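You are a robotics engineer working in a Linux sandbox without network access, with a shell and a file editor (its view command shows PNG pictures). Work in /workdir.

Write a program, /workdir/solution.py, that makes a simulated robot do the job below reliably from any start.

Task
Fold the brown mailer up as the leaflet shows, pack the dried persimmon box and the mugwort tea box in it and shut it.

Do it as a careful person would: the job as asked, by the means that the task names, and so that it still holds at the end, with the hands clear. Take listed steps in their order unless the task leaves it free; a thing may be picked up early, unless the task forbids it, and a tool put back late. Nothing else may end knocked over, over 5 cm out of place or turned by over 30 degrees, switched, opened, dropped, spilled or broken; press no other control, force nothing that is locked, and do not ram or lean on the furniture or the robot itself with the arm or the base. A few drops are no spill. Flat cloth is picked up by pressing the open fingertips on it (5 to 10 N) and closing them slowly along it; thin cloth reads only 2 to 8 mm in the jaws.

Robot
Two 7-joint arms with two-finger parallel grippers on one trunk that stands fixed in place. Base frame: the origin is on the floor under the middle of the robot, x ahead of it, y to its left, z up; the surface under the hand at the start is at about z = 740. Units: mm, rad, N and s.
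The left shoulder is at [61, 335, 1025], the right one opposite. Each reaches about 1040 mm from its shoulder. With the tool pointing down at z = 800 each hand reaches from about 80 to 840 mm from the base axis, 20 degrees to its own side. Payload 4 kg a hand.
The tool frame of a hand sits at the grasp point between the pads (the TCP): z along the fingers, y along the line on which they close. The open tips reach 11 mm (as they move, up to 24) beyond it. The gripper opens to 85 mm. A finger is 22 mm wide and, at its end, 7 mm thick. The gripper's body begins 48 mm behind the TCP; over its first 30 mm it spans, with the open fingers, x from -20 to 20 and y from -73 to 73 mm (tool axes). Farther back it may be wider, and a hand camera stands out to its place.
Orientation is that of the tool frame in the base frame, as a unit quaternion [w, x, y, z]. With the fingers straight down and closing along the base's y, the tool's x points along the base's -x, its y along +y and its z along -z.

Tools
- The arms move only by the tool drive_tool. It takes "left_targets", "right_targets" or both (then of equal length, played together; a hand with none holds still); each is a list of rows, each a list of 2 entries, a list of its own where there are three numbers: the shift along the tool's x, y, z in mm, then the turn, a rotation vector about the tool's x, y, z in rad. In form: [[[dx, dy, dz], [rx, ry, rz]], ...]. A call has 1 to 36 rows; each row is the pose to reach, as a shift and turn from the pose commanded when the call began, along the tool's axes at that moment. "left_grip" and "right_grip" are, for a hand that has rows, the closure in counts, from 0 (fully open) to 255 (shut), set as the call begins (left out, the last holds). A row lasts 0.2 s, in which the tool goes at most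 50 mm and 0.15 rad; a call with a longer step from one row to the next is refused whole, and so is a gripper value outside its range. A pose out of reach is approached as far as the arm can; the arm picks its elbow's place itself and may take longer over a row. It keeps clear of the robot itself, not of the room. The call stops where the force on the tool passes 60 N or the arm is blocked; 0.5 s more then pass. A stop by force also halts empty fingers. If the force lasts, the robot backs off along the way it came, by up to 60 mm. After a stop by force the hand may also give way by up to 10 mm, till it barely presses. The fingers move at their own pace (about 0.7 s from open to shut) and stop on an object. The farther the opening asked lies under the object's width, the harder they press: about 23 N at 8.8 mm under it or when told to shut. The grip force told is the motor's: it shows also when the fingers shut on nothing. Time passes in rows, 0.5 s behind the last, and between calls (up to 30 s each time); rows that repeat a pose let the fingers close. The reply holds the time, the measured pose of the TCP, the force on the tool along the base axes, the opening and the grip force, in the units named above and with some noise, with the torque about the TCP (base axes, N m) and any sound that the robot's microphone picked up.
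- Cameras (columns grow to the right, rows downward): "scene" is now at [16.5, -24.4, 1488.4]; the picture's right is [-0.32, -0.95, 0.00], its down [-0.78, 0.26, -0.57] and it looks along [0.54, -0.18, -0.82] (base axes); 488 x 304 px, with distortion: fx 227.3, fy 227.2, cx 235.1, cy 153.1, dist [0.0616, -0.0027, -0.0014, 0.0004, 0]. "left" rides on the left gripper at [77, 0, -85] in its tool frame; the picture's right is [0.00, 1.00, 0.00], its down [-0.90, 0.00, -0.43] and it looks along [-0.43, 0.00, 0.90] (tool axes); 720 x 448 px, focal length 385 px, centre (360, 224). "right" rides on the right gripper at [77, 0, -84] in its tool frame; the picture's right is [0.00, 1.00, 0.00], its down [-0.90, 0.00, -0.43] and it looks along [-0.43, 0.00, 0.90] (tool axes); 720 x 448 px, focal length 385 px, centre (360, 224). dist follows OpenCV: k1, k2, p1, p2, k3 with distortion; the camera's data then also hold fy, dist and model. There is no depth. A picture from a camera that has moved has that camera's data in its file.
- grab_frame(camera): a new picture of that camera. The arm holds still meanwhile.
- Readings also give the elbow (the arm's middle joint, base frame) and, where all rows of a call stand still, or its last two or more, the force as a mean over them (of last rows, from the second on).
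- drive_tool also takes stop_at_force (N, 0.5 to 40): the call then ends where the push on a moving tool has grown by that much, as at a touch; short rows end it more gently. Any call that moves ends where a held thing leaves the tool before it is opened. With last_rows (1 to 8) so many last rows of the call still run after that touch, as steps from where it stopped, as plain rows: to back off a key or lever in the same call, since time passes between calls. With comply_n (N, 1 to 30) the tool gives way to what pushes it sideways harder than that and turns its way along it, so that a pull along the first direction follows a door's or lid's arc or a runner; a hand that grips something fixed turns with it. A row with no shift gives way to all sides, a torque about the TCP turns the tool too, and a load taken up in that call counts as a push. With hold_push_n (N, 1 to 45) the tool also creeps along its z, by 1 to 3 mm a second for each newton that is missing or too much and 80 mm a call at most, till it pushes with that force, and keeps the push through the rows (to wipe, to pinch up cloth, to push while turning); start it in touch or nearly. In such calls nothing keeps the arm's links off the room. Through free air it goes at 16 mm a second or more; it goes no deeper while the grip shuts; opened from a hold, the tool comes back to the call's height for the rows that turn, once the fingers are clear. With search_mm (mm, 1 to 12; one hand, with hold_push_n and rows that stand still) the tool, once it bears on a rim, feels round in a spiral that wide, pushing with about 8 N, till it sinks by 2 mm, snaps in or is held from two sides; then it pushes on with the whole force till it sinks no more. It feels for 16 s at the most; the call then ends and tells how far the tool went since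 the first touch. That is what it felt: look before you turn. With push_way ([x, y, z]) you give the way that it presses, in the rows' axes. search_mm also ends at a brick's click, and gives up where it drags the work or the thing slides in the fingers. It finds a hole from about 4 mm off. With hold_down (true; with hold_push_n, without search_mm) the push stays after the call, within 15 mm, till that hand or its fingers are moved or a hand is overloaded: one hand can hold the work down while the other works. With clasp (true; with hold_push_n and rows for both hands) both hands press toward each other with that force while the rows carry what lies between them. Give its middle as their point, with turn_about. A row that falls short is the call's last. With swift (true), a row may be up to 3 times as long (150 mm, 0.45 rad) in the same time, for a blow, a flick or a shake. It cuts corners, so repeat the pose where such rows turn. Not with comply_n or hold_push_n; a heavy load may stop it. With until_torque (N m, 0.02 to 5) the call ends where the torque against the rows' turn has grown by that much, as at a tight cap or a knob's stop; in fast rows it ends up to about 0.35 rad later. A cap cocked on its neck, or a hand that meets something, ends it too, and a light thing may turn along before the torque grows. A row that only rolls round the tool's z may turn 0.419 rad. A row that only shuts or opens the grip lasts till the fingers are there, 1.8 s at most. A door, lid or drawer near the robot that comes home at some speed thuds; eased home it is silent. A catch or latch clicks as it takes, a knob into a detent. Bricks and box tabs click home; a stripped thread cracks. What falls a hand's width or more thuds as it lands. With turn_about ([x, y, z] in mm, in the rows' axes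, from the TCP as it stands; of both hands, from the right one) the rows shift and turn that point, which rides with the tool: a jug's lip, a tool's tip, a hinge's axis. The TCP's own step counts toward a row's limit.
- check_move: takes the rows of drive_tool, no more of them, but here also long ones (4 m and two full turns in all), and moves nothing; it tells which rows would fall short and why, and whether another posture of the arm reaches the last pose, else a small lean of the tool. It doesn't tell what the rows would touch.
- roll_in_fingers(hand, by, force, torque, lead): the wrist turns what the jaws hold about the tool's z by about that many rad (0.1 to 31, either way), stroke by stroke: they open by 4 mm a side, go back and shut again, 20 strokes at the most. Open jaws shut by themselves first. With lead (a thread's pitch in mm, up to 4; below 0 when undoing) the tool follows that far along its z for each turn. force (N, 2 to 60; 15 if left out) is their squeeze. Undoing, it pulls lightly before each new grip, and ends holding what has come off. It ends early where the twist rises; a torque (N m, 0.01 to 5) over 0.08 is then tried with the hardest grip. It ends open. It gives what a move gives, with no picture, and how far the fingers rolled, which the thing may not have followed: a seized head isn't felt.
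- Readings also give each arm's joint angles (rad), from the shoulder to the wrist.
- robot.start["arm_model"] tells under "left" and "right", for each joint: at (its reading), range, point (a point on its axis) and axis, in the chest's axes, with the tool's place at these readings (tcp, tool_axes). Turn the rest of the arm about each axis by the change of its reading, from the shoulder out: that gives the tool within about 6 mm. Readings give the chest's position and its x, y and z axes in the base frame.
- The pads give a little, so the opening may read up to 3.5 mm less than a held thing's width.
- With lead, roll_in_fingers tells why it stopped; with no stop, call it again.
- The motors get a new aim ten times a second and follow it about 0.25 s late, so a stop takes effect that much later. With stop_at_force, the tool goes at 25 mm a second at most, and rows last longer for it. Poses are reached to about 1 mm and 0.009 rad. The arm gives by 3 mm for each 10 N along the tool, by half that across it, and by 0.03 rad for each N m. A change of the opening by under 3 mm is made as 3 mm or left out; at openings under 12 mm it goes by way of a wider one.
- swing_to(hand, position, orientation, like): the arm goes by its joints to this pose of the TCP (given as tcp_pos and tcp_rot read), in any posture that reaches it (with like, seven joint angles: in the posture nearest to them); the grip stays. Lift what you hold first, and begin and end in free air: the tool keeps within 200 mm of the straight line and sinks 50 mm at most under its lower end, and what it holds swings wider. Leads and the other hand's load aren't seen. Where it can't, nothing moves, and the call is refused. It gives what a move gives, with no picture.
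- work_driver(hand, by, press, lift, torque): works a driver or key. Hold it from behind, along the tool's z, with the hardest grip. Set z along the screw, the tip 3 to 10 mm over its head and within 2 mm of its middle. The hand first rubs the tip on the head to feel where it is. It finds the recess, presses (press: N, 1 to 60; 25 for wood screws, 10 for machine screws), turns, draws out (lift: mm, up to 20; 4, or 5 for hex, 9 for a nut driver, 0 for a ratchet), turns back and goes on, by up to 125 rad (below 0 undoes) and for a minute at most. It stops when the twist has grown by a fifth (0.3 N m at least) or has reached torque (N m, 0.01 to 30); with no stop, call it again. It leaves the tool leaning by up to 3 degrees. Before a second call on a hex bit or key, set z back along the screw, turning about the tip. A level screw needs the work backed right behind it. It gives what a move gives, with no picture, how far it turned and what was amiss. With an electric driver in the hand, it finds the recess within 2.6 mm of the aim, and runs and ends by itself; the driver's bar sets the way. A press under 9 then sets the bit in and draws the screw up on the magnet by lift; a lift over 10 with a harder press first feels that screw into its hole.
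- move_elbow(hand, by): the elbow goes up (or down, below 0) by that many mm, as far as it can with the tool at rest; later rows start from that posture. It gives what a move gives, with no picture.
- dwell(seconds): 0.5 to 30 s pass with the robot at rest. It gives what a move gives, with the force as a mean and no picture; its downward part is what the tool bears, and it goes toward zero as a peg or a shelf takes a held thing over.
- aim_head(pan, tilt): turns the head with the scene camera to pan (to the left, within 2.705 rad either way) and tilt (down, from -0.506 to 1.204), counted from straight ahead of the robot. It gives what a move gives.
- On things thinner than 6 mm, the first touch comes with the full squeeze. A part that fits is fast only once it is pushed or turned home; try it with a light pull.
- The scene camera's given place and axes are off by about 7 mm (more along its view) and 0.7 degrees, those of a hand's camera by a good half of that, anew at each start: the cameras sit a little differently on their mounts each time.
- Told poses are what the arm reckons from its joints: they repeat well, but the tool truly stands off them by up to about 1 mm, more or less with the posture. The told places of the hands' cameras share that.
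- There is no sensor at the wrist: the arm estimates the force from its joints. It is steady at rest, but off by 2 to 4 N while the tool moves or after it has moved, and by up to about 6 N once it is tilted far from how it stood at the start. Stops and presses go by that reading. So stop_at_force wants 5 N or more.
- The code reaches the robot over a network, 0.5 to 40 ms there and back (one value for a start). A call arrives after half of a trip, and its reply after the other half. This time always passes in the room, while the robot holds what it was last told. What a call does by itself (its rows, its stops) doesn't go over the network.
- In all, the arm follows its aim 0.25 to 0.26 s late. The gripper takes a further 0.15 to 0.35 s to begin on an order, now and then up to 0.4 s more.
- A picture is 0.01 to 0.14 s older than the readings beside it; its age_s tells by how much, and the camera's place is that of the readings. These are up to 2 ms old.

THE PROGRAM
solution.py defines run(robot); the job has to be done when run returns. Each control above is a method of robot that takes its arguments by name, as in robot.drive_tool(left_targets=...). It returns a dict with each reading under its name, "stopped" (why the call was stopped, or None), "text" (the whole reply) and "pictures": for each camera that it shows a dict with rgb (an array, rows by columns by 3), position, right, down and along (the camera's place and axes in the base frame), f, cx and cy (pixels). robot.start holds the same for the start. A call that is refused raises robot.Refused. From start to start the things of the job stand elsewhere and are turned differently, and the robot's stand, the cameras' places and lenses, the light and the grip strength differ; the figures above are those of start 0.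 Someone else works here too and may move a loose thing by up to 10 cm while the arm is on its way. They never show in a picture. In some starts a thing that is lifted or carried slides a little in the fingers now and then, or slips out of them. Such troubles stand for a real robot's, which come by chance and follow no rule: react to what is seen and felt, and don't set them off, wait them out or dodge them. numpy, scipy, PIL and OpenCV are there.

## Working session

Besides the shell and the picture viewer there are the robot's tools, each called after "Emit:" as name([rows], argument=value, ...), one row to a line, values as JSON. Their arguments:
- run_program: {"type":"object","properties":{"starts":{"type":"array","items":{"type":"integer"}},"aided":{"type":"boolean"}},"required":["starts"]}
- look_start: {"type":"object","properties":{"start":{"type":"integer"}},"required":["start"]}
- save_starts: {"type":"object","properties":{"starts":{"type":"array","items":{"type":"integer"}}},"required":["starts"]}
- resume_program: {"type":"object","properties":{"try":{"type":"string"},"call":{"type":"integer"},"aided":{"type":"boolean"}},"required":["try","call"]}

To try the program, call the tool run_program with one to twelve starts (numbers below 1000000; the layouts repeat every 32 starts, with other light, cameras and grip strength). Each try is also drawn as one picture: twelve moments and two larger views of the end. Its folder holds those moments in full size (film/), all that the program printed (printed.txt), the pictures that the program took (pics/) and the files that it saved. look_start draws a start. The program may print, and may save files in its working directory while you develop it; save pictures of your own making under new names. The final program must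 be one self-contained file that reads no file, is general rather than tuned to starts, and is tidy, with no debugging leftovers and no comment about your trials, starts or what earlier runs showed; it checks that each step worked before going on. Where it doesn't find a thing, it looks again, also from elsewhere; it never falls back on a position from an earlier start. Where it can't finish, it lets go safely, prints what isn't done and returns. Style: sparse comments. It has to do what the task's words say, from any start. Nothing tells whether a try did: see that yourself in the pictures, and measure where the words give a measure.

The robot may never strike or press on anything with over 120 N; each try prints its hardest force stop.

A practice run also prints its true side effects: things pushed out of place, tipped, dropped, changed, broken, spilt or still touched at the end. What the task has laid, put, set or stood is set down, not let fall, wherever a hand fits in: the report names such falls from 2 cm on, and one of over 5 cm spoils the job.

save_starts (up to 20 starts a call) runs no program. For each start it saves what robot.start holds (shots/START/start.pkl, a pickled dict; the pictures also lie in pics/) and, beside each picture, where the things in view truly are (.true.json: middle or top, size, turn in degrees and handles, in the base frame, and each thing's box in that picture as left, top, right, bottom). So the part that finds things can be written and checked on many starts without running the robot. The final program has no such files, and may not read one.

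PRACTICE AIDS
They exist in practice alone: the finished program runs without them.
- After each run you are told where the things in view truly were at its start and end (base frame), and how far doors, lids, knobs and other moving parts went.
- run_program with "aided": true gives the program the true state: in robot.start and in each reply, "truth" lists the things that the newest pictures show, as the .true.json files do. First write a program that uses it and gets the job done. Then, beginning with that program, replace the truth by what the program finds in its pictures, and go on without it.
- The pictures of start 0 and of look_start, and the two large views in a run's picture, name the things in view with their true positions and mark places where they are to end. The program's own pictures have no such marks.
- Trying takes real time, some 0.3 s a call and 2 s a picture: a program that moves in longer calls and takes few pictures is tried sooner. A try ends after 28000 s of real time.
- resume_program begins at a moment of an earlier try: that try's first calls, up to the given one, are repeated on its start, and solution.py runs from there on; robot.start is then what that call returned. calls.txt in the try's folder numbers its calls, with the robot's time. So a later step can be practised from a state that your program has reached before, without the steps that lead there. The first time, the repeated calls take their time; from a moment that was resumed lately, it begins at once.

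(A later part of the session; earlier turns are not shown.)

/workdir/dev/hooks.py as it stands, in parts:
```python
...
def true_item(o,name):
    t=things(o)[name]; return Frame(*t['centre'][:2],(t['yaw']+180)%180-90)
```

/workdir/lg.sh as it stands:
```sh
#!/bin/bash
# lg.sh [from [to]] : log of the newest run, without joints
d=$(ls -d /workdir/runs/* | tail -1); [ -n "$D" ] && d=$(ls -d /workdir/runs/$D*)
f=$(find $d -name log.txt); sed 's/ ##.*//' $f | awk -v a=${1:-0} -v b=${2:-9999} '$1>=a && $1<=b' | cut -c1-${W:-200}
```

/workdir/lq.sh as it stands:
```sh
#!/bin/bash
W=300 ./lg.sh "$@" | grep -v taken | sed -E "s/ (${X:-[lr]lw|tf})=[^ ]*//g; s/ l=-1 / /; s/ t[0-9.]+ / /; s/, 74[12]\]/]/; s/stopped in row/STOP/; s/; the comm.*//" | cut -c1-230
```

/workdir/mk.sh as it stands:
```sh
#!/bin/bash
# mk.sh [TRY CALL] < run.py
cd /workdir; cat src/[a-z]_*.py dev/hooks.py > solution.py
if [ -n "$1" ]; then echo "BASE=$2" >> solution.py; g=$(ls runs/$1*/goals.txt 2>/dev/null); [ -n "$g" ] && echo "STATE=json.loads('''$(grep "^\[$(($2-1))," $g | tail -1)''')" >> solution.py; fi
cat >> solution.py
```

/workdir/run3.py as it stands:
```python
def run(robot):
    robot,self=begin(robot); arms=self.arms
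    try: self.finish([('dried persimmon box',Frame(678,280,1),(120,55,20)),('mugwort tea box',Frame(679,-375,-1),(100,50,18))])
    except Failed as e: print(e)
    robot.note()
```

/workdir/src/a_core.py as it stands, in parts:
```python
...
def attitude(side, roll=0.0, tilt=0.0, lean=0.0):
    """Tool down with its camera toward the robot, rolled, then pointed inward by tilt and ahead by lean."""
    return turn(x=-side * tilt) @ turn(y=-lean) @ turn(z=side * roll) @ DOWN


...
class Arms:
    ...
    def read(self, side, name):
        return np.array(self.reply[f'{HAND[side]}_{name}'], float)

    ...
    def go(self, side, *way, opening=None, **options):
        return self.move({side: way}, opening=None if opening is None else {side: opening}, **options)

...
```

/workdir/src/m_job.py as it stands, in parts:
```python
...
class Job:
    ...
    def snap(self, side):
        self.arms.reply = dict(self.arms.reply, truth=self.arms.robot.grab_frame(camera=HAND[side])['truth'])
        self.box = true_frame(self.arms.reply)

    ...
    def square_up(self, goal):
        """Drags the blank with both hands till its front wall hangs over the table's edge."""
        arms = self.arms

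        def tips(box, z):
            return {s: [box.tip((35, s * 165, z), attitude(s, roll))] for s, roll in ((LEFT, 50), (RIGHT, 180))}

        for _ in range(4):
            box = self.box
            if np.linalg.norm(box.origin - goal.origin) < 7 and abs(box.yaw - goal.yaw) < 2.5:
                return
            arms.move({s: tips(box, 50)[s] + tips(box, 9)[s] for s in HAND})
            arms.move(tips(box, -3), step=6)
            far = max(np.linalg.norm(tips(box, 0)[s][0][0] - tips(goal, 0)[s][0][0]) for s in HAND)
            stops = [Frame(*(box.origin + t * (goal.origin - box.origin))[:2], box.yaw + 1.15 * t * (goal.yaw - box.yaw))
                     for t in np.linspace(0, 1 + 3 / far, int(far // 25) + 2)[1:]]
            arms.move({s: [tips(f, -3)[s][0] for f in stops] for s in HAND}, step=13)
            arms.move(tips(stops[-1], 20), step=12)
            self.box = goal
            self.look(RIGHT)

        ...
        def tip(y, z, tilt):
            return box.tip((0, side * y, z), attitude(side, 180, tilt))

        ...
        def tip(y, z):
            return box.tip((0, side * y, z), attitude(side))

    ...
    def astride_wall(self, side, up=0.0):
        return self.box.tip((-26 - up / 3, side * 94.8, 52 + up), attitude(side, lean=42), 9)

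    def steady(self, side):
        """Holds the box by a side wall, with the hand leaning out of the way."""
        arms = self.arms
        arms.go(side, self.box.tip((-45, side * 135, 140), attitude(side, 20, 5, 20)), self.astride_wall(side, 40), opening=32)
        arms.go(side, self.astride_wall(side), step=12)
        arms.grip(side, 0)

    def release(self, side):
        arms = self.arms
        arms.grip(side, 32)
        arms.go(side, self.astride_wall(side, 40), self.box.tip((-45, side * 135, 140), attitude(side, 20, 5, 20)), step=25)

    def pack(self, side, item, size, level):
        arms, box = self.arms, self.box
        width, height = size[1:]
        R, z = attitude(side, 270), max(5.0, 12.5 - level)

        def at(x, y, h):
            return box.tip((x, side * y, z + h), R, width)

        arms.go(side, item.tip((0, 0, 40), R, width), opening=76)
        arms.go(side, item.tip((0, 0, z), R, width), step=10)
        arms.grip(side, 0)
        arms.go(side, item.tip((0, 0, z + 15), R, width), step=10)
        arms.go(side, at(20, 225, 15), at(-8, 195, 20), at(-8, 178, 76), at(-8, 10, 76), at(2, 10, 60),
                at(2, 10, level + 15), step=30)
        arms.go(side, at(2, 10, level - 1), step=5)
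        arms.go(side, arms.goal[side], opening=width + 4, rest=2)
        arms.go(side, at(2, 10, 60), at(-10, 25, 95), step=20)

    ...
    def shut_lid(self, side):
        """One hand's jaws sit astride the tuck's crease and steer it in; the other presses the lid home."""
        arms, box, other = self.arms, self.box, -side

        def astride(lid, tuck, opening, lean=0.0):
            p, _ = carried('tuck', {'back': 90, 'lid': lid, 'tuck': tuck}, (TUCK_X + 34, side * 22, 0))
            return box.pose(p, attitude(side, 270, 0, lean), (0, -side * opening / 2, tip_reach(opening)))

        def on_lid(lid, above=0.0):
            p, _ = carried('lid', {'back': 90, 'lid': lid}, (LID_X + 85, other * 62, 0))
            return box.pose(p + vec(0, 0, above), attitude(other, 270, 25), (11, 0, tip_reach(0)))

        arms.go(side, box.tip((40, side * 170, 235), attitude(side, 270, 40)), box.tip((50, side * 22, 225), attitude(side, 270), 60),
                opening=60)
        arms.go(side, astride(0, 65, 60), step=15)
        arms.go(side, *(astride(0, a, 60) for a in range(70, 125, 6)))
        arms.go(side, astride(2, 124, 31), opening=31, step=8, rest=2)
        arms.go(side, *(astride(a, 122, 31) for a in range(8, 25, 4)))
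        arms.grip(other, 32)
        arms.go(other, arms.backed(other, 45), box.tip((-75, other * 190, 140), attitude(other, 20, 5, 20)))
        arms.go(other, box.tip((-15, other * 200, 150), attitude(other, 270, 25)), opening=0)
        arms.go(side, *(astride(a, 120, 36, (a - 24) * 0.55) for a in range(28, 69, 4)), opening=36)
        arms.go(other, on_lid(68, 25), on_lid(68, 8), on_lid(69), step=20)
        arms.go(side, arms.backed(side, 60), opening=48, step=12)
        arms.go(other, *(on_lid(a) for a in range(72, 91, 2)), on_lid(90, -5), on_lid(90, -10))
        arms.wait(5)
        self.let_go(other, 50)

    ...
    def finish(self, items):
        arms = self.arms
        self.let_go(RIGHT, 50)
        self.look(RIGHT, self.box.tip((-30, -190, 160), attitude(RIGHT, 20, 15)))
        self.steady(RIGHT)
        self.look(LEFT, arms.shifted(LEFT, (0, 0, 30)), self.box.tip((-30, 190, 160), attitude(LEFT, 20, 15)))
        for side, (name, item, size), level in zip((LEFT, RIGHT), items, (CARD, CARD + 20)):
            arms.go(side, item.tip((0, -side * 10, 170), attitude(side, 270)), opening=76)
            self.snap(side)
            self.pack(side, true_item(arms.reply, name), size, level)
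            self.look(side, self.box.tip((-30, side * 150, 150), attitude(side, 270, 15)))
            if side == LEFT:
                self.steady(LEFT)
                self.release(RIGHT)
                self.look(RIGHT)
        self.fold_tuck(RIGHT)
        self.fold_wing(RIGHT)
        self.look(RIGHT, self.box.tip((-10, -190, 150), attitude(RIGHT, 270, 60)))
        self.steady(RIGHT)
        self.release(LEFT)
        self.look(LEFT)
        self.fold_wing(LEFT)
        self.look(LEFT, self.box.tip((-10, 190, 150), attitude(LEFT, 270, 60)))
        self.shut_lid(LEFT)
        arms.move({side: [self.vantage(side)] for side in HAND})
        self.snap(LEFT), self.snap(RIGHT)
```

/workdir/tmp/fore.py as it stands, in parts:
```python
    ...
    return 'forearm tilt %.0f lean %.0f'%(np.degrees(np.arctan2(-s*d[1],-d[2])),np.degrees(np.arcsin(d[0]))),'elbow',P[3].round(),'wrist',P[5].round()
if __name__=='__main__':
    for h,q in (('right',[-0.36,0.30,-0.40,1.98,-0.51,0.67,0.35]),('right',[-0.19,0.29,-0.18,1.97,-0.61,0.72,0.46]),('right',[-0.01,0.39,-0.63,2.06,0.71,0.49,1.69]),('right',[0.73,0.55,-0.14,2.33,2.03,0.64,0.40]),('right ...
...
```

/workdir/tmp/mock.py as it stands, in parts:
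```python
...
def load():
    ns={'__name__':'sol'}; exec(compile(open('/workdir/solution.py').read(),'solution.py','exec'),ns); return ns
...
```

```bash
cd /workdir; python3 - <<'E'
import re
p='src/m_job.py'; s=open(p).read()
s=s.replace('''    def steady(self, side):
        """Holds the box by a side wall, with the hand leaning out of the way."""
        arms = self.arms
        arms.go(side, self.box.tip((-45, side * 135, 140), attitude(side, 20, 5, 20)), self.astride_wall(side, 40), opening=32)
''','''    def beside(self, side, y=140):
        """A pose on the way to a forward lean that keeps the wrist from passing through straight."""
        return self.box.tip((-65, side * y, 140), attitude(side, 15, -5, 5))

    def steady(self, side):
        """Holds the box by a side wall, with the hand leaning out of the way."""
        arms = self.arms
        arms.go(side, self.beside(side), self.astride_wall(side, 40), opening=32)
''')
s=s.replace('''self.astride_wall(side, 40), self.box.tip((-45, side * 135, 140), attitude(side, 20, 5, 20)), step=25)''','''self.astride_wall(side, 40), self.beside(side), step=25)''')
s=s.replace('''box.tip((-75, other * 190, 140), attitude(other, 20, 5, 20)))''','''self.beside(other, 200))''')
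s=s.replace('''        arms.go(side, item.tip((0, 0, 40), R, width), opening=76)
        arms.go(side, item.tip((0, 0, z), R, width), step=10)
''','''        for _ in range(4):
            arms.go(side, item.tip((0, 0, 40), R, width), opening=76)
            self.snap(side)
            item, was = true_item(arms.reply, name), item
            if np.linalg.norm(item.origin - was.origin) < 4:
                break
        arms.go(side, item.tip((0, 0, z), R, width), step=10)
''')
s=s.replace("def pack(self, side, item, size, level):","def pack(self, side, name, item, size, level):").replace("self.pack(side, true_item","self.pack(side, name, true_item")
open(p,'w').write(s)
E
./mk.sh 049_start12 167 < run3.py
```

```text
(no output)
```

Emit:
resume_program(try="049_start12", call=167, aided=true)

```text
start 12: the program ran to its end; ended at 561 s after 95 calls; force stops 0; side effects: none; picture: runs/052_start12/film.png
truly, at the start (base frame, mm): brown mailer middle [559.0, -45.0, 741.0], turned -124.0 degrees; dried persimmon box middle [678.0, 280.0, 750.0], turned -89.0 degrees; brown mailer inside top [563.0, -47.0, 743.0], turned -124.0 degrees; mugwort tea box middle [679.0, -375.0, 749.0], turned -91.0 degrees; brown mailer left front ear middle [552.0, 105.0, 741.0], turned to -0.0 degrees (shut 90.0, open 0.0); brown mailer left outer wall middle [631.0, 63.0, 741.0], turned to -0.0 degrees (shut 90.0, open 0.0); brown mailer left wall top middle [651.0, 92.0, 741.0], turned to 0.0 degrees (shut 90.0, open 0.0); brown mailer front wall middle [484.0, 5.0, 741.0], turned to 0.0 degrees (shut 90.0, open 0.0); brown mailer left inner wall middle [670.0, 121.0, 741.0], turned to 0.0 degrees (shut 90.0, open 0.0); brown mailer right wall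 top middle [468.0, -182.0, 741.0], turned to -0.0 degrees (shut 90.0, open 0.0); brown mailer right inner wall middle [449.0, -211.0, 741.0], turned to 0.0 degrees (shut 90.0, open 0.0); brown mailer right outer wall middle [487.0, -153.0, 741.0], turned to -0.0 degrees (shut 90.0, open 0.0); brown mailer right back ear middle [567.0, -195.0, 741.0], turned to 0.0 degrees (shut 90.0, open 0.0); brown mailer right front ear middle [418.0, -97.0, 741.0], turned to -0.0 degrees (shut 90.0, open 0.0); brown mailer left back ear middle [701.0, 6.0, 741.0], turned to 0.0 degrees (shut 90.0, open 0.0); brown mailer right lid wing middle [648.0, -237.0, 741.0], turned to 0.0 degrees (shut 90.0, open 0.0)
truly, at the end (base frame, mm): brown mailer left wall top middle [518.0, 97.0, 804.0], turned to 91.4 degrees (shut 90.0, open 0.0); brown mailer right wall top middle [526.0, -93.0, 804.0], turned to 92.9 degrees (shut 90.0, open 0.0); brown mailer left outer wall middle [518.0, 100.0, 773.0], turned to 89.6 degrees (shut 90.0, open 0.0); brown mailer left lid wing middle [518.0, 86.0, 782.0], turned to 95.7 degrees (shut 90.0, open 0.0); brown mailer right outer wall middle [526.0, -97.0, 773.0], turned to 89.6 degrees (shut 90.0, open 0.0); brown mailer right lid wing middle [525.0, -83.0, 782.0], turned to 95.0 degrees (shut 90.0, open 0.0); brown mailer left inner wall middle [518.0, 93.0, 773.0], turned to 87.9 degrees (shut 90.0, open 0.0); brown mailer right inner wall middle [526.0, -90.0, 773.0], turned to 86.4 degrees (shut 90.0, open 0.0); brown mailer lid middle [523.0, 2.0, 805.0], turned to 88.8 degrees (shut 90.0, open 0.0); brown mailer tuck flap middle [466.0, -1.0, 777.0], turned to 90.8 degrees (shut 90.0, open 0.0); brown mailer front wall middle [463.0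, -1.0, 773.0], turned to 89.3 degrees (shut 90.0, open 0.0); brown mailer back wall middle [581.0, 4.0, 773.0], turned to 90.8 degrees (shut 90.0, open 0.0)
truly, parts that move: brown mailer left front ear turns from 90 (shut) to 0 (open) degrees: -0 at the start, -0 to 89.6 on the way, 89.5 at the end; brown mailer left outer wall turns from 90 (shut) to 0 (open) degrees: -0 at the start, -0 to 89.9 on the way, 89.6 at the end; brown mailer left wall top turns from 90 (shut) to 0 (open) degrees: 0 at the start, 0 to 93.1 on the way, 91.4 at the end; brown mailer front wall turns from 90 (shut) to 0 (open) degrees: 0 at the start, 0 to 89.7 on the way, 89.3 at the end; brown mailer left inner wall turns from 90 (shut) to 0 (open) degrees: 0 at the start, 0 to 87.9 on the way, 87.9 at the end; brown mailer right wall top turns from 90 (shut) to 0 (open) degrees: -0 at the start, -0 to 95.1 on the way, 92.9 at the end; brown mailer right inner wall turns from 90 (shut) to 0 (open) degrees: 0 at the start, 0 to 86.4 on the way, 86.4 at the end; brown mailer right outer wall turns from 90 (shut) to 0 (open) degrees: -0 at the start, -0 to 89.8 on the way, 89.6 at the end
```

```bash
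cd /workdir; X='[lr][bf]e|[lr]iw|[lr]ow|[lr]wt' ./lq.sh 193 280 | grep -v -E "fold_wing|fold_tuck"; awk '{n=$1; f=$2; sub(/.*## /,""); print n, f, $0}' $(ls -d runs/* | tail -1)/log.txt | grep -v None | sed -E 's/([0-9]\.[0-9]{2})[0-9]/\1/g' | awk '/steady:49[67]|release|shut_lid/'
```

```text
193 release:503 R[-65.2 -140.0 141.1] F[-1 0 -1] o32/0 bw=89 fw=89 rlw=2 M[516, 0] 3 0 
194 look:257 R[-30.5 -205.5 195.3] F[0 -1 -1] o0/29 bw=89 fw=89 l=-8 rlw=2 M[516, 0] 3 0 
196 finish:624 R[144.1 -372.1 180.0] F[0 0 0] o76/0 bw=89 fw=90 l=-8 M[516, 0] 3 0 
198 pack:514 R[143.2 -383.4 46.5] F[0 0 -1] o76/0 bw=89 fw=90 l=-8 M[516, 0] 3 0 
200 pack:514 R[188.6 -358.5 46.8] F[0 0 -1] o76/0 bw=89 fw=90 l=-8 M[516, 0] 3 0 
202 pack:514 R[202.7 -350.5 45.7] F[1 0 -1] o76/0 bw=89 fw=90 l=-8 M[516, 0] 3 0 
204 pack:519 R[202.6 -350.3 10.9] F[-1 0 -1] o76/0 bw=89 fw=90 l=-8 M[516, 0] 3 0 
205 pack:520 R[202.8 -350.3 4.9] F[0 0 0] o49/36 bw=90 fw=90 l=-8 M[516, 0] 3 0 
206 pack:521 R[203.2 -350.5 19.8] F[0 0 -2] o49/36 bw=90 fw=90 l=-8 M[516, 0] 3 0 
207 pack:522 R[1.8 -10.4 42.4] F[0 0 -1] o49/36 bw=90 fw=90 l=-8 M[516, 0] 3 0 
208 pack:524 R[1.5 -10.2 28.0] F[0 0 2] o49/37 bw=89 fw=90 l=-10 M[516, 0] 3 0 
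209 pack:525 R[1.5 -10.2 26.6] F[1 -1 -2] o54/0 bw=89 fw=90 l=-10 M[516, 0] 3 0 
210 pack:526 R[-10.6 -25.1 100.4] F[1 0 -1] o54/0 bw=89 fw=90 l=-9 rlw=2 M[516, 0] 3 0 
211 look:257 R[-29.9 -206.3 195.2] F[0 -1 -3] o0/30 bw=89 fw=90 l=-9 rlw=2 M[516, 0] 3 0 
228 look:257 R[-30.0 -205.0 194.8] F[-1 0 -2] o0/30 bw=91 fw=90 l=-6 rlw=95 tf=80 M[516, 0] 3 0 
230 steady:496 R[-40.1 -94.9 92.5] F[2 0 -2] o32/0 fw=90 rlw=95 M[516, 0] 3 0 
231 steady:497 R[-27.1 -95.0 52.2] F[0 0 -3] o32/0 fw=90 rlw=95 M[516, 0] 3 0 
232 steady:498 R[-26.4 -95.2 51.6] F[1 -1 -2] o10/37 fw=90 rlw=95 M[516, 0] 3 0 
233 release:502 L[-27.1 94.5 52.2] F[2 -2 0] o32/0 fw=90 rlw=95 M[516, 1] 3 0 
234 release:503 L[-65.1 140.0 140.9] F[0 0 0] o32/0 bw=91 fw=90 rlw=95 M[516, 1] 3 0 
235 look:257 L[-30.2 204.3 194.5] F[1 -1 0] o0/30 bw=90 fw=90 l=-6 rlw=95 tf=80 M[516, 1] 3 0 
244 look:257 L[-30.6 204.9 194.7] F[2 0 0] o0/27 bw=91 fw=90 llw=97 l=-6 rlw=95 tf=80 M[516, 1] 3 0 
246 shut_lid:575 L[49.6 22.8 225.1] F[0 1 1] o60/0 bw=91 fw=90 llw=97 l=-6 rlw=95 tf=80 M[516, 1] 3 0 
247 shut_lid:577 L[58.2 21.9 194.7] F[0 0 2] o60/0 bw=91 fw=90 llw=97 l=-6 rlw=95 tf=80 M[516, 1] 3 0 
248 shut_lid:578 L[59.4 21.7 162.2] F[-1 0 3] o61/1 bw=90 fw=90 llw=96 l=-6 rlw=95 tf=118 M[516, 1] 3 0 
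249 shut_lid:579 L[41.7 22.4 159.8] F[2 0 0] o32/2 bw=91 fw=90 llw=96 rlw=95 tf=122 M[515, 1] 3 0 
250 shut_lid:580 L[8.1 21.3 145.0] F[2 1 6] o32/3 bw=91 fw=90 llw=96 l=21 rlw=95 tf=119 M[515, 1] 3 0 
251 shut_lid:581 R[-27.2 -95.9 52.5] F[2 -1 -3] o32/0 bw=91 fw=90 llw=96 l=21 rlw=95 tf=119 M[515, 1] 3 0 
252 shut_lid:582 R[-65.7 -199.8 140.5] F[-1 0 0] o32/0 bw=91 fw=90 llw=96 l=22 rlw=95 tf=120 M[515, 1] 3 0 
253 shut_lid:583 R[-15.4 -199.8 149.3] F[0 0 -2] o0/30 bw=91 fw=90 llw=96 l=22 rlw=95 tf=120 M[515, 1] 3 0 
254 shut_lid:584 L[-28.3 22.2 81.3] F[0 -1 4] o37/2 bw=91 fw=90 llw=96 l=70 rlw=95 tf=111 M[522, 2] 3 0 
255 shut_lid:585 R[-20.0 -52.4 100.7] F[1 0 -2] o0/29 fw=90 llw=96 l=70 rlw=95 tf=110 M[522, 2] 3 0 
256 shut_lid:586 L[-52.9 22.1 137.2] F[2 -1 -1] o48/0 bw=91 fw=90 llw=96 l=69 rlw=95 tf=104 M[522, 2] 3 0 
257 shut_lid:587 R[-26.4 -52.5 66.1] F[-3 -2 10] o0/26 bw=91 fw=89 l=91 rlw=95 tf=88 M[522, 2] 2 0 
258 shut_lid:588 L[-53.1 22.0 137.0] F[2 -1 -2] o48/0 R[-26.0 -52.5 66.1] F[-2 -2 10] o0/27 bw=91 fw=89 l=92 rlw=95 tf=88 M[522, 2] 2 0 
259 let_go:277 R[-26.3 -53.2 110.7] F[1 -1 -3] o0/30 bw=91 fw=89 llw=96 l=89 rlw=95 tf=91 M[522, 2] 2 0 
260 finish:641 L[-31.0 205.7 197.0] F[1 -1 0] o48/0 R[-30.4 -205.3 195.1] F[0 0 -2] o0/29 llw=96 rlw=95 M[522, 2] 2 0 
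171 steady:496 [-0.04, 0.96, -1.05, 1.51, 0.87, 1.19, 1.93][0.51, 0.59, -0.42, 2.33, 1.99, 0.78, 0.49]
172 steady:497 [-0.04, 0.96, -1.05, 1.51, 0.87, 1.19, 1.93][0.49, 0.73, -0.41, 2.32, 2.13, 0.86, 0.38]
189 steady:496 [0.47, 0.66, -0.61, 2.27, 1.78, 0.96, 0.55][0.49, 0.73, -0.41, 2.32, 2.13, 0.86, 0.38]
190 steady:497 [0.47, 0.78, -0.57, 2.26, 1.92, 1.00, 0.44][0.49, 0.73, -0.41, 2.32, 2.13, 0.86, 0.38]
192 release:502 [0.47, 0.78, -0.57, 2.26, 1.93, 1.00, 0.43][0.49, 0.73, -0.41, 2.32, 2.13, 0.86, 0.37]
193 release:503 [0.47, 0.78, -0.57, 2.26, 1.93, 1.00, 0.43][0.01, 0.55, -0.76, 1.78, 0.60, 0.99, 1.89]
230 steady:496 [0.47, 0.78, -0.57, 2.27, 1.94, 1.00, 0.43][0.78, 0.54, -0.06, 2.33, 2.05, 0.6, 0.37]
231 steady:497 [0.47, 0.78, -0.57, 2.27, 1.94, 1.00, 0.43][0.72, 0.68, -0.11, 2.31, 2.20, 0.68, 0.23]
233 release:502 [0.47, 0.78, -0.57, 2.26, 1.93, 1.00, 0.43][0.72, 0.69, -0.11, 2.32, 2.21, 0.70, 0.22]
234 release:503 [-0.07, 0.63, -0.97, 1.79, 0.73, 1.09, 1.63][0.72, 0.69, -0.11, 2.32, 2.21, 0.70, 0.22]
246 shut_lid:575 [0.53, 0.72, -0.02, 0.99, 0.01, 1.42, -2.17][0.72, 0.69, -0.11, 2.32, 2.21, 0.70, 0.22]
247 shut_lid:577 [0.50, 0.76, -0.05, 1.02, 0.03, 1.36, -2.18][0.72, 0.69, -0.11, 2.32, 2.21, 0.70, 0.22]
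248 shut_lid:578 [0.50, 0.78, -0.05, 1.07, 0.03, 1.27, -2.17][0.72, 0.69, -0.11, 2.32, 2.21, 0.70, 0.22]
249 shut_lid:579 [0.52, 0.74, -0.05, 1.14, 0.03, 1.25, -2.19][0.72, 0.69, -0.11, 2.32, 2.21, 0.70, 0.22]
250 shut_lid:580 [0.55, 0.69, -0.04, 1.30, 0.03, 1.14, -2.23][0.72, 0.69, -0.11, 2.32, 2.21, 0.70, 0.22]
251 shut_lid:581 [0.55, 0.69, -0.04, 1.30, 0.03, 1.14, -2.23][0.72, 0.68, -0.11, 2.32, 2.21, 0.7, 0.22]
252 shut_lid:582 [0.55, 0.69, -0.04, 1.30, 0.03, 1.14, -2.23][0.02, 0.44, -0.51, 1.86, 0.43, 0.87, 2.16]
253 shut_lid:583 [0.55, 0.69, -0.04, 1.30, 0.03, 1.14, -2.23][0.19, 0.53, 0.33, 1.72, -0.68, 1.08, -1.04]
254 shut_lid:584 [1.03, 0.60, 0.30, 1.89, 0.36, 0.41, -2.74][0.19, 0.53, 0.32, 1.72, -0.68, 1.08, -1.03]
255 shut_lid:585 [1.03, 0.60, 0.30, 1.89, 0.36, 0.41, -2.74][0.45, 0.62, 0.23, 1.74, -0.78, 0.84, -1.23]
256 shut_lid:586 [1.09, 0.47, 0.30, 1.88, 0.35, 0.55, -2.73][0.45, 0.62, 0.23, 1.74, -0.78, 0.84, -1.23]
257 shut_lid:587 [1.09, 0.47, 0.30, 1.88, 0.35, 0.55, -2.73][0.42, 0.67, 0.19, 1.79, -0.85, 0.76, -1.14]
258 shut_lid:588 [1.09, 0.47, 0.30, 1.88, 0.35, 0.55, -2.73][0.42, 0.67, 0.19, 1.79, -0.85, 0.75, -1.14]
```

View /workdir/runs/052_start12/film.png

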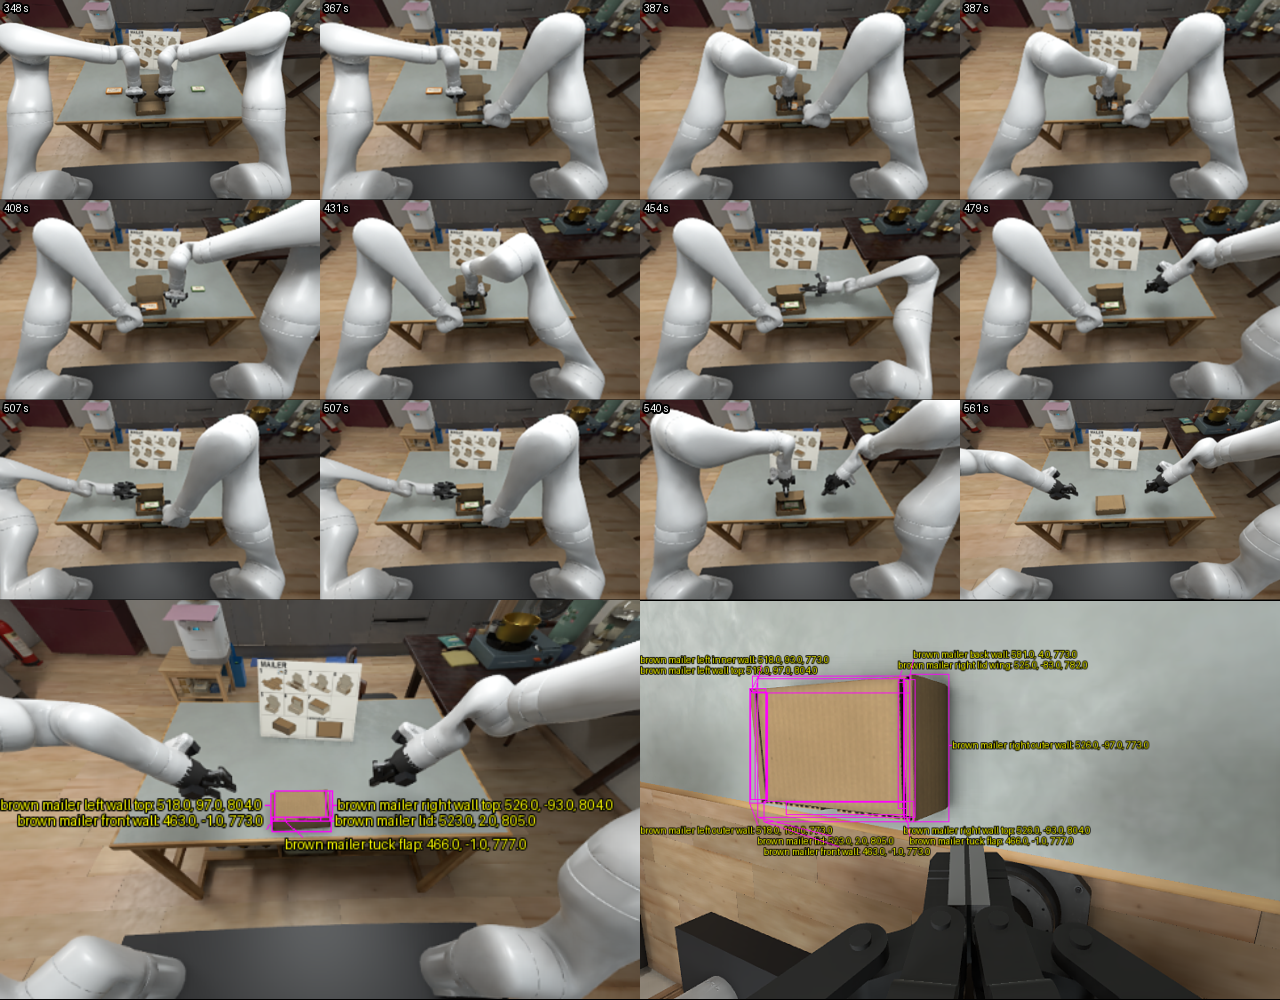

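```bash
cd /workdir; ls runs/052_start12/ runs/052_start12/pics | head -80 | tr '\n' ' '; ls pics tmp | tr '\n' ' '
```

```text
runs/052_start12/: calls.txt film film.png goals.txt log.txt pics printed.txt solution.py v170.pkl v175.pkl v177.pkl v179.pkl v188.pkl v195.pkl v197.pkl v199.pkl v201.pkl v203.pkl v212.pkl v229.pkl v236.pkl v245.pkl v261.pkl v262.pkl  runs/052_start12/pics: 207_right.json 207_right.png 213_left.json 213_left.png 215_left.json 215_left.png 217_left.json 217_left.png 227_left.json 227_left.png 235_right.json 235_right.png 237_right.json 237_right.png 239_right.json 239_right.png 241_right.json 241_right.png 243_right.json 243_right.png 253_right.json 253_right.png 272_right.json 272_right.png 279_left.json 279_left.png 289_left.json 289_left.png 306_left.json 306_left.png 307_right.json 307_right.png pics:  tmp: a.png b.png fore.py g.py geo.py geom.py jj.py k.py lib0.py mock.py mv.py p1.py p2.py p3.py p4.py p5.py rect.py sc0.png sc1.png sum.py t1.py 
```

```bash
cd /workdir; python3 - <<'E'
import pickle,glob,cv2,numpy as np
fs=sorted(glob.glob('runs/049_start12/v*.pkl')); fs=[f for f in fs if int(f[-7:-4])<168]+sorted(glob.glob('runs/052_start12/v*.pkl'))
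ims=[]
for f in fs:
    d=pickle.load(open(f,'rb')); im=cv2.resize(d['pic']['rgb'][...,::-1],(360,224),interpolation=cv2.INTER_AREA).copy()
    cv2.putText(im,f[-7:-4]+d['camera'][0],(5,18),0,0.6,(0,0,255),2); ims.append(im)
while len(ims)%5: ims.append(ims[0]*0)
cv2.imwrite('tmp/a.png',np.vstack([np.hstack(ims[i:i+5]) for i in range(0,len(ims),5)])); print(len(fs)); print(d['pic'].keys())
E
ls start0/pics
```

```text
34
dict_keys(['position', 'right', 'down', 'along', 'f', 'cx', 'cy', 'age_s', 'rgb'])
000_left.json
000_left.png
000_right.json
000_right.png
000_scene.json
000_scene.png
```

View /workdir/tmp/a.png

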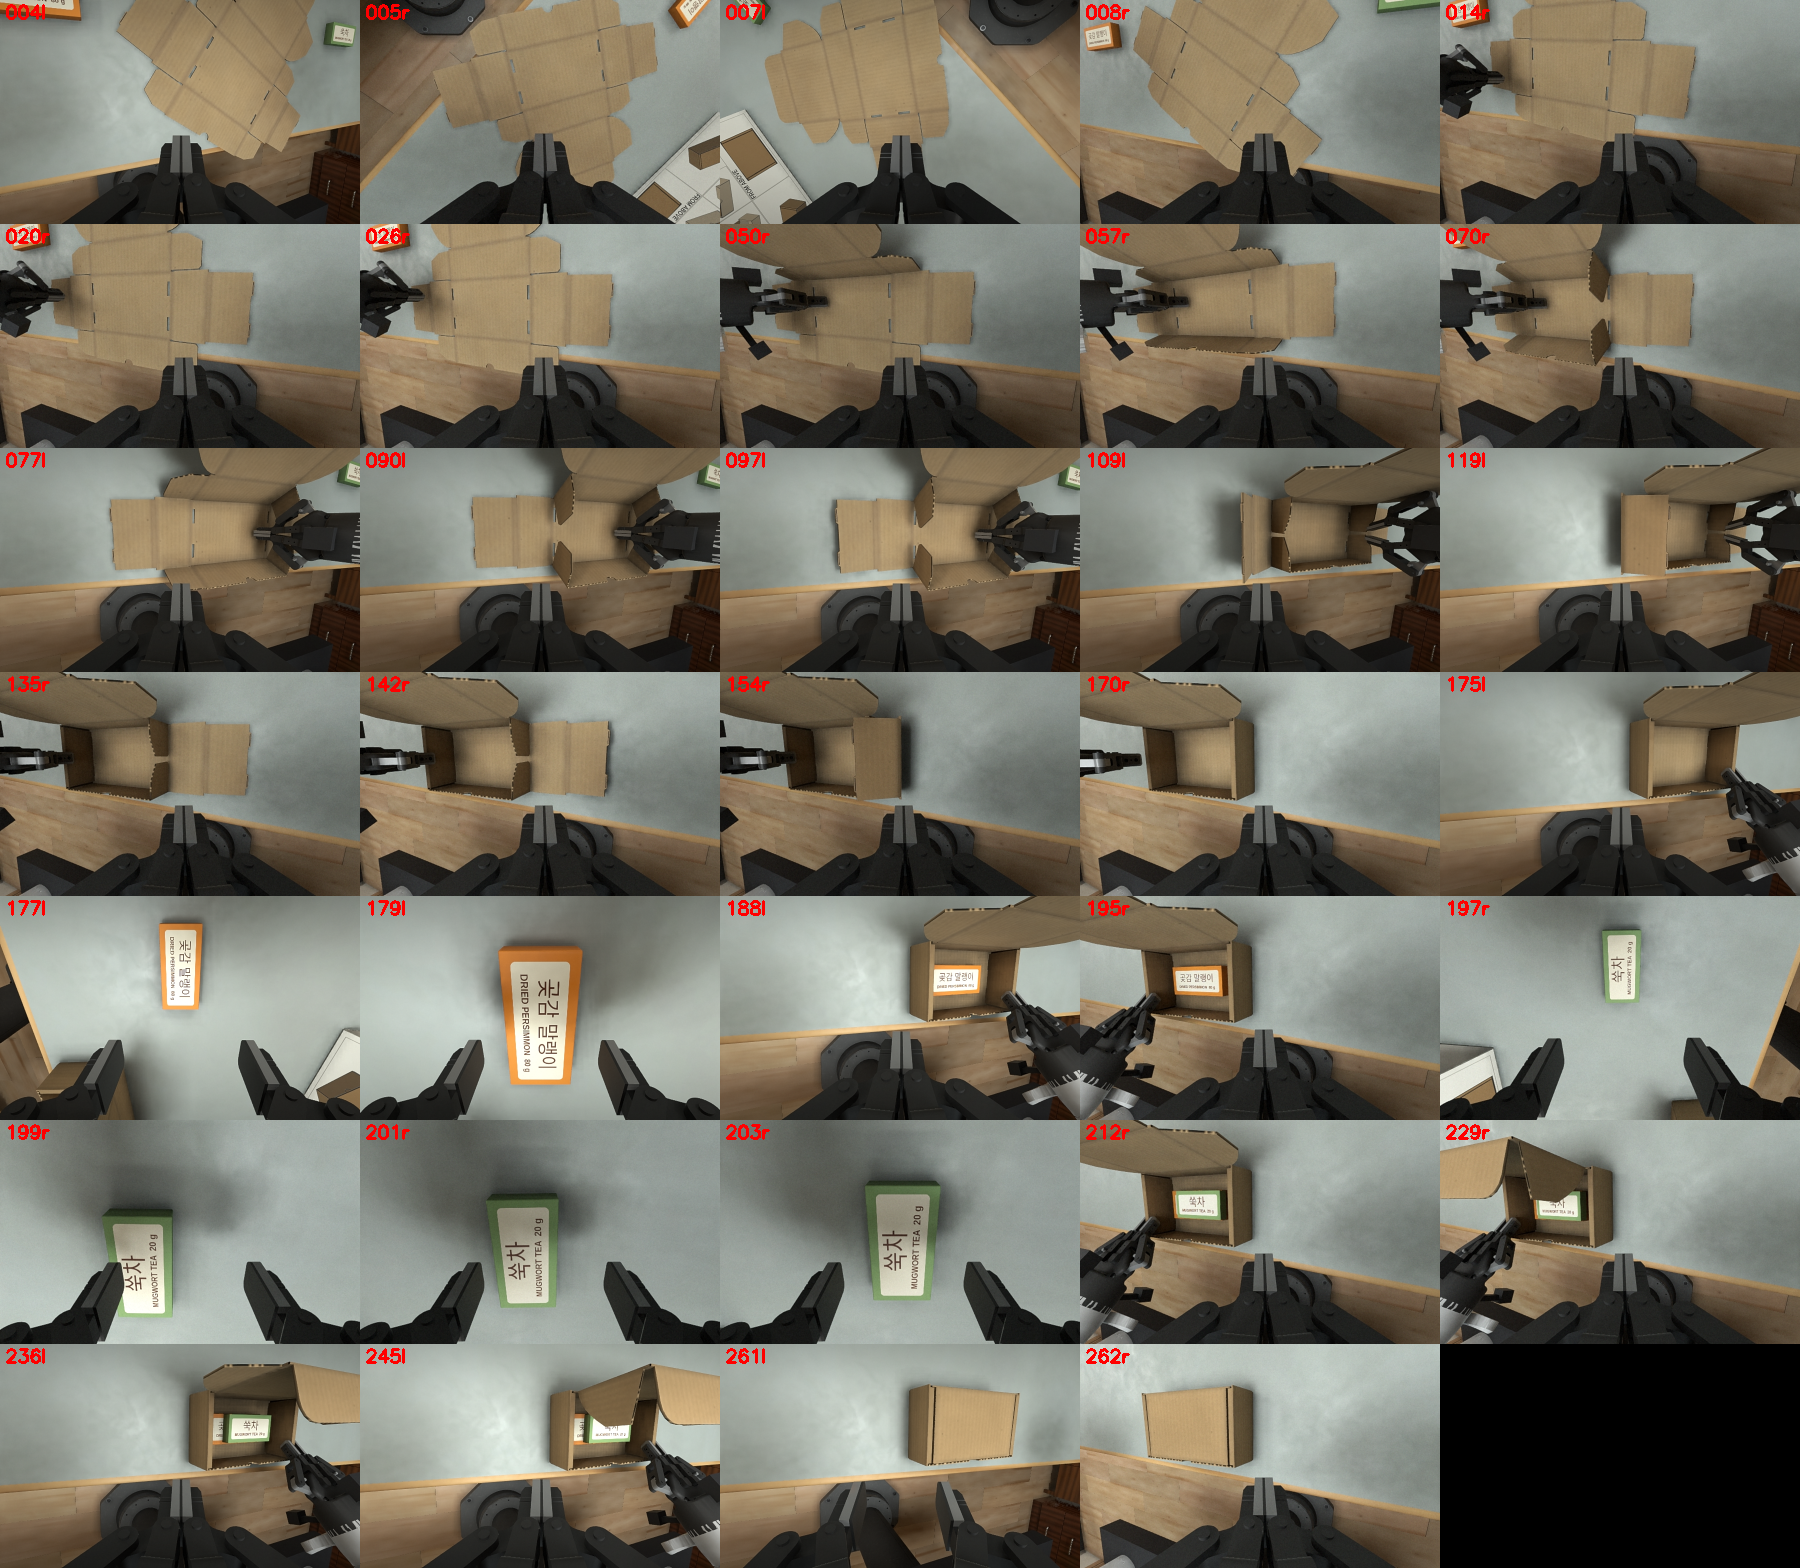

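```bash
cd /workdir; cat > tmp/data.py <<'E'
import pickle,glob,json,re,numpy as np,cv2
def load_ns(parts='abc'):
    ns={'__name__':'sol'}
    src=''.join(open(f).read() for f in sorted(glob.glob('/workdir/src/[a-z]_*.py')) if f.split('/')[-1][0] in parts)+open('/workdir/dev/hooks.py').read()
    exec(compile(src,'all.py','exec'),ns); open('/tmp/all.py','w').write(src); return ns
def true_angles(truth):
    t=truth.get('things',truth) if isinstance(truth,dict) else truth; out={}
    for x in t:
        if 'now' not in x: continue
        n=x['name'].replace('brown mailer ',''); s=1 if n.startswith('left') else -1 if n.startswith('right') else 0
        k={'front wall':'front','back wall':'back','lid':'lid','tuck flap':'tuck','front ear':'front ear','back ear':'back ear','outer wall':'outer','wall top':'top','inner wall':'inner','lid wing':'wing'}[n.split(' ',1)[1] if s else n]
        out[(k,s) if s else k]=x['now']
    return out
def looks(run):
    log=[l for l in open(f'/workdir/runs/{run}/log.txt')]; out=[]; step=''
    for l in log:
        n,f=l.split()[:2]; f=f.split(':')[0]
        if f not in('look','press','let_go','bear','unhand','run','finish'): step=f
        if ' tNone' in l:
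            try: d=pickle.load(open(f'/workdir/runs/{run}/v{int(n):03d}.pkl','rb'))
            except Exception: continue
            d['n']=int(n); d['step']=step; d['true']=true_angles(d['truth']); out.append(d)
    return out
def short(a): return ' '.join((k[:2] if isinstance(k,str) else 'LR'[k[1]<0]+''.join(w[0] for w in k[0].split()))+'=%.0f'%v for k,v in a.items() if abs(v)>0.7)
E
python3 - <<'E'
import sys; sys.path.insert(0,'/workdir/tmp')
from data import *
for run in('049_start3','049_start25'):
    print(run)
    for d in looks(run):
        if 30<d['n']<175: print(d['n'],d['camera'][0],d['step'],short(dict(sorted(d['true'].items(),key=str))))
ms=set()
for n in range(32):
    s=pickle.load(open(f'/workdir/shots/{n}/start.pkl','rb')); p=s['pictures']['scene']; ms.add((p.get('model'),p['rgb'].shape,len(p.get('dist',[]))))
print(ms, p['dist'], p.keys())
E
```

```text
049_start3
44 r raise_back ba=76 fr=1 li=-7 Rbe=-1 Lbe=-1 Rw=6
51 r raise_front ba=74 fr=77 li=-7 Rbe=-1 Lbe=-1
64 r fold_ears ba=62 fr=65 li=-7 Rbe=89 Lbe=-1 Rfe=90
71 l hold_floor ba=63 fr=65 li=-7 Rbe=89 Lbe=-1 Rfe=90 Rw=6
84 l fold_ears ba=63 fr=65 li=-8 Rbe=89 Lbe=87 Rfe=90 Lfe=90 Rw=6
91 l peel ba=63 fr=65 li=-8 Rbe=89 Lbe=87 Rfe=90 Lfe=90 Rw=6
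103 l hold_ears ba=92 fr=92 li=-11 Rbe=90 Rfe=91 Li=19
113 l crease_side ba=92 fr=92 li=-12 Rbe=90 Rfe=91 Li=22 Lw=-2
129 r roll_side ba=88 fr=88 li=-9 Rbe=89 Lbe=90 Lfe=90 Li=87 Lo=90 Lt=93 Rw=1 Lw=-1
136 r peel ba=88 fr=88 li=-9 Rbe=89 Lbe=90 Lfe=90 Li=86 Lo=90 Lt=94 Rw=1 Lw=-1
148 r crease_side ba=88 fr=88 li=-9 Lbe=90 Lfe=90 Ri=14 Li=86 Lo=90 Lt=94 Rw=1 Lw=-1
164 r roll_side ba=89 fr=89 li=-9 Lbe=90 Lfe=90 Li=86 Lo=90 Rt=94 Lt=93 Rw=1 Lw=-1
169 l steady ba=89 fr=89 li=-9 Rbe=90 Rfe=90 Ri=86 Ro=90 Rt=94 Lt=93 Rw=1 Lw=-1
171 l steady ba=89 fr=89 li=-9 Rbe=90 Rfe=90 Ri=86 Ro=90 Rt=94 Lt=93 Rw=1 Lw=-1
049_start25
50 r raise_back ba=76 fr=1 li=-7 Rbe=-1 Lbe=-1 Rw=6
57 r raise_front ba=73 fr=78 li=-7 Rbe=-1 Lbe=-1
70 r fold_ears ba=62 fr=66 li=-7 Rbe=89 Lbe=-1 Rfe=90
77 l hold_floor ba=63 fr=66 li=-8 Rbe=89 Lbe=-1 Rfe=90 Rw=6
90 l fold_ears ba=64 fr=66 li=-8 Rbe=89 Lbe=88 Rfe=90 Lfe=89 Rw=6
97 l peel ba=64 fr=66 li=-8 Rbe=89 Lbe=88 Rfe=90 Lfe=89 Rw=6
109 l hold_ears ba=92 fr=92 li=-11 Rbe=90 Rfe=90 Li=20
119 l crease_side ba=91 fr=91 li=-9 Rbe=91 Rfe=91 Li=22 Lt=53 Rw=2
135 r roll_side ba=88 fr=88 li=-9 Rbe=87 Lbe=90 Lfe=90 Li=86 Lo=90 Lt=95 Rw=2
142 r peel ba=88 fr=88 li=-9 Rbe=87 Lbe=90 Lfe=90 Li=86 Lo=90 Lt=95 Rw=2
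154 r crease_side ba=88 fr=88 li=-9 Lbe=90 Lfe=90 Ri=21 Li=86 Lo=90 Lt=95 Rw=2
170 r roll_side ba=89 fr=89 li=-9 Lbe=90 Lfe=90 Li=86 Lo=90 Rt=95 Lt=94 Rw=2
{('radial', (304, 488, 3), 5)} [ 0.0616 -0.0027 -0.0014  0.0004  0.    ] dict_keys(['position', 'right', 'down', 'along', 'f', 'cx', 'cy', 'fy', 'dist', 'model', 'age_s', 'rgb'])
```

```bash
cd /workdir; python3 - <<'E'
import sys; sys.path.insert(0,'/workdir/tmp')
from data import *
rows=[]
for run in('049_start3','049_start25','049_start5','049_start12'):
    L=looks(run); d=[x for x in L if x['step']=='crease_side'][0]; e=[x for x in L if x['step']=='survey'][0]
    r=[]
    for x in (e,d):
        im=cv2.GaussianBlur(x['pic']['rgb'].astype(np.float32),(0,0),0.8)+6
        w=np.log(im[...,0]/im[...,2]); t=np.percentile(w[:200],20)
        c=cv2.applyColorMap(np.clip((w-t+0.2)*255/1.2,0,255).astype(np.uint8),cv2.COLORMAP_TURBO)
        r+=[x['pic']['rgb'][...,::-1],c]; print(run,round(float(t),2))
    rows.append(np.hstack([cv2.resize(i,(450,280),interpolation=cv2.INTER_AREA) for i in r]))
cv2.imwrite('tmp/a.png',np.vstack(rows))
E
```

```text
049_start3 0.02
049_start3 0.01
049_start25 -0.0
049_start25 -0.0
049_start5 -0.17
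049_start5 -0.17
049_start12 0.0
049_start12 -0.0
```

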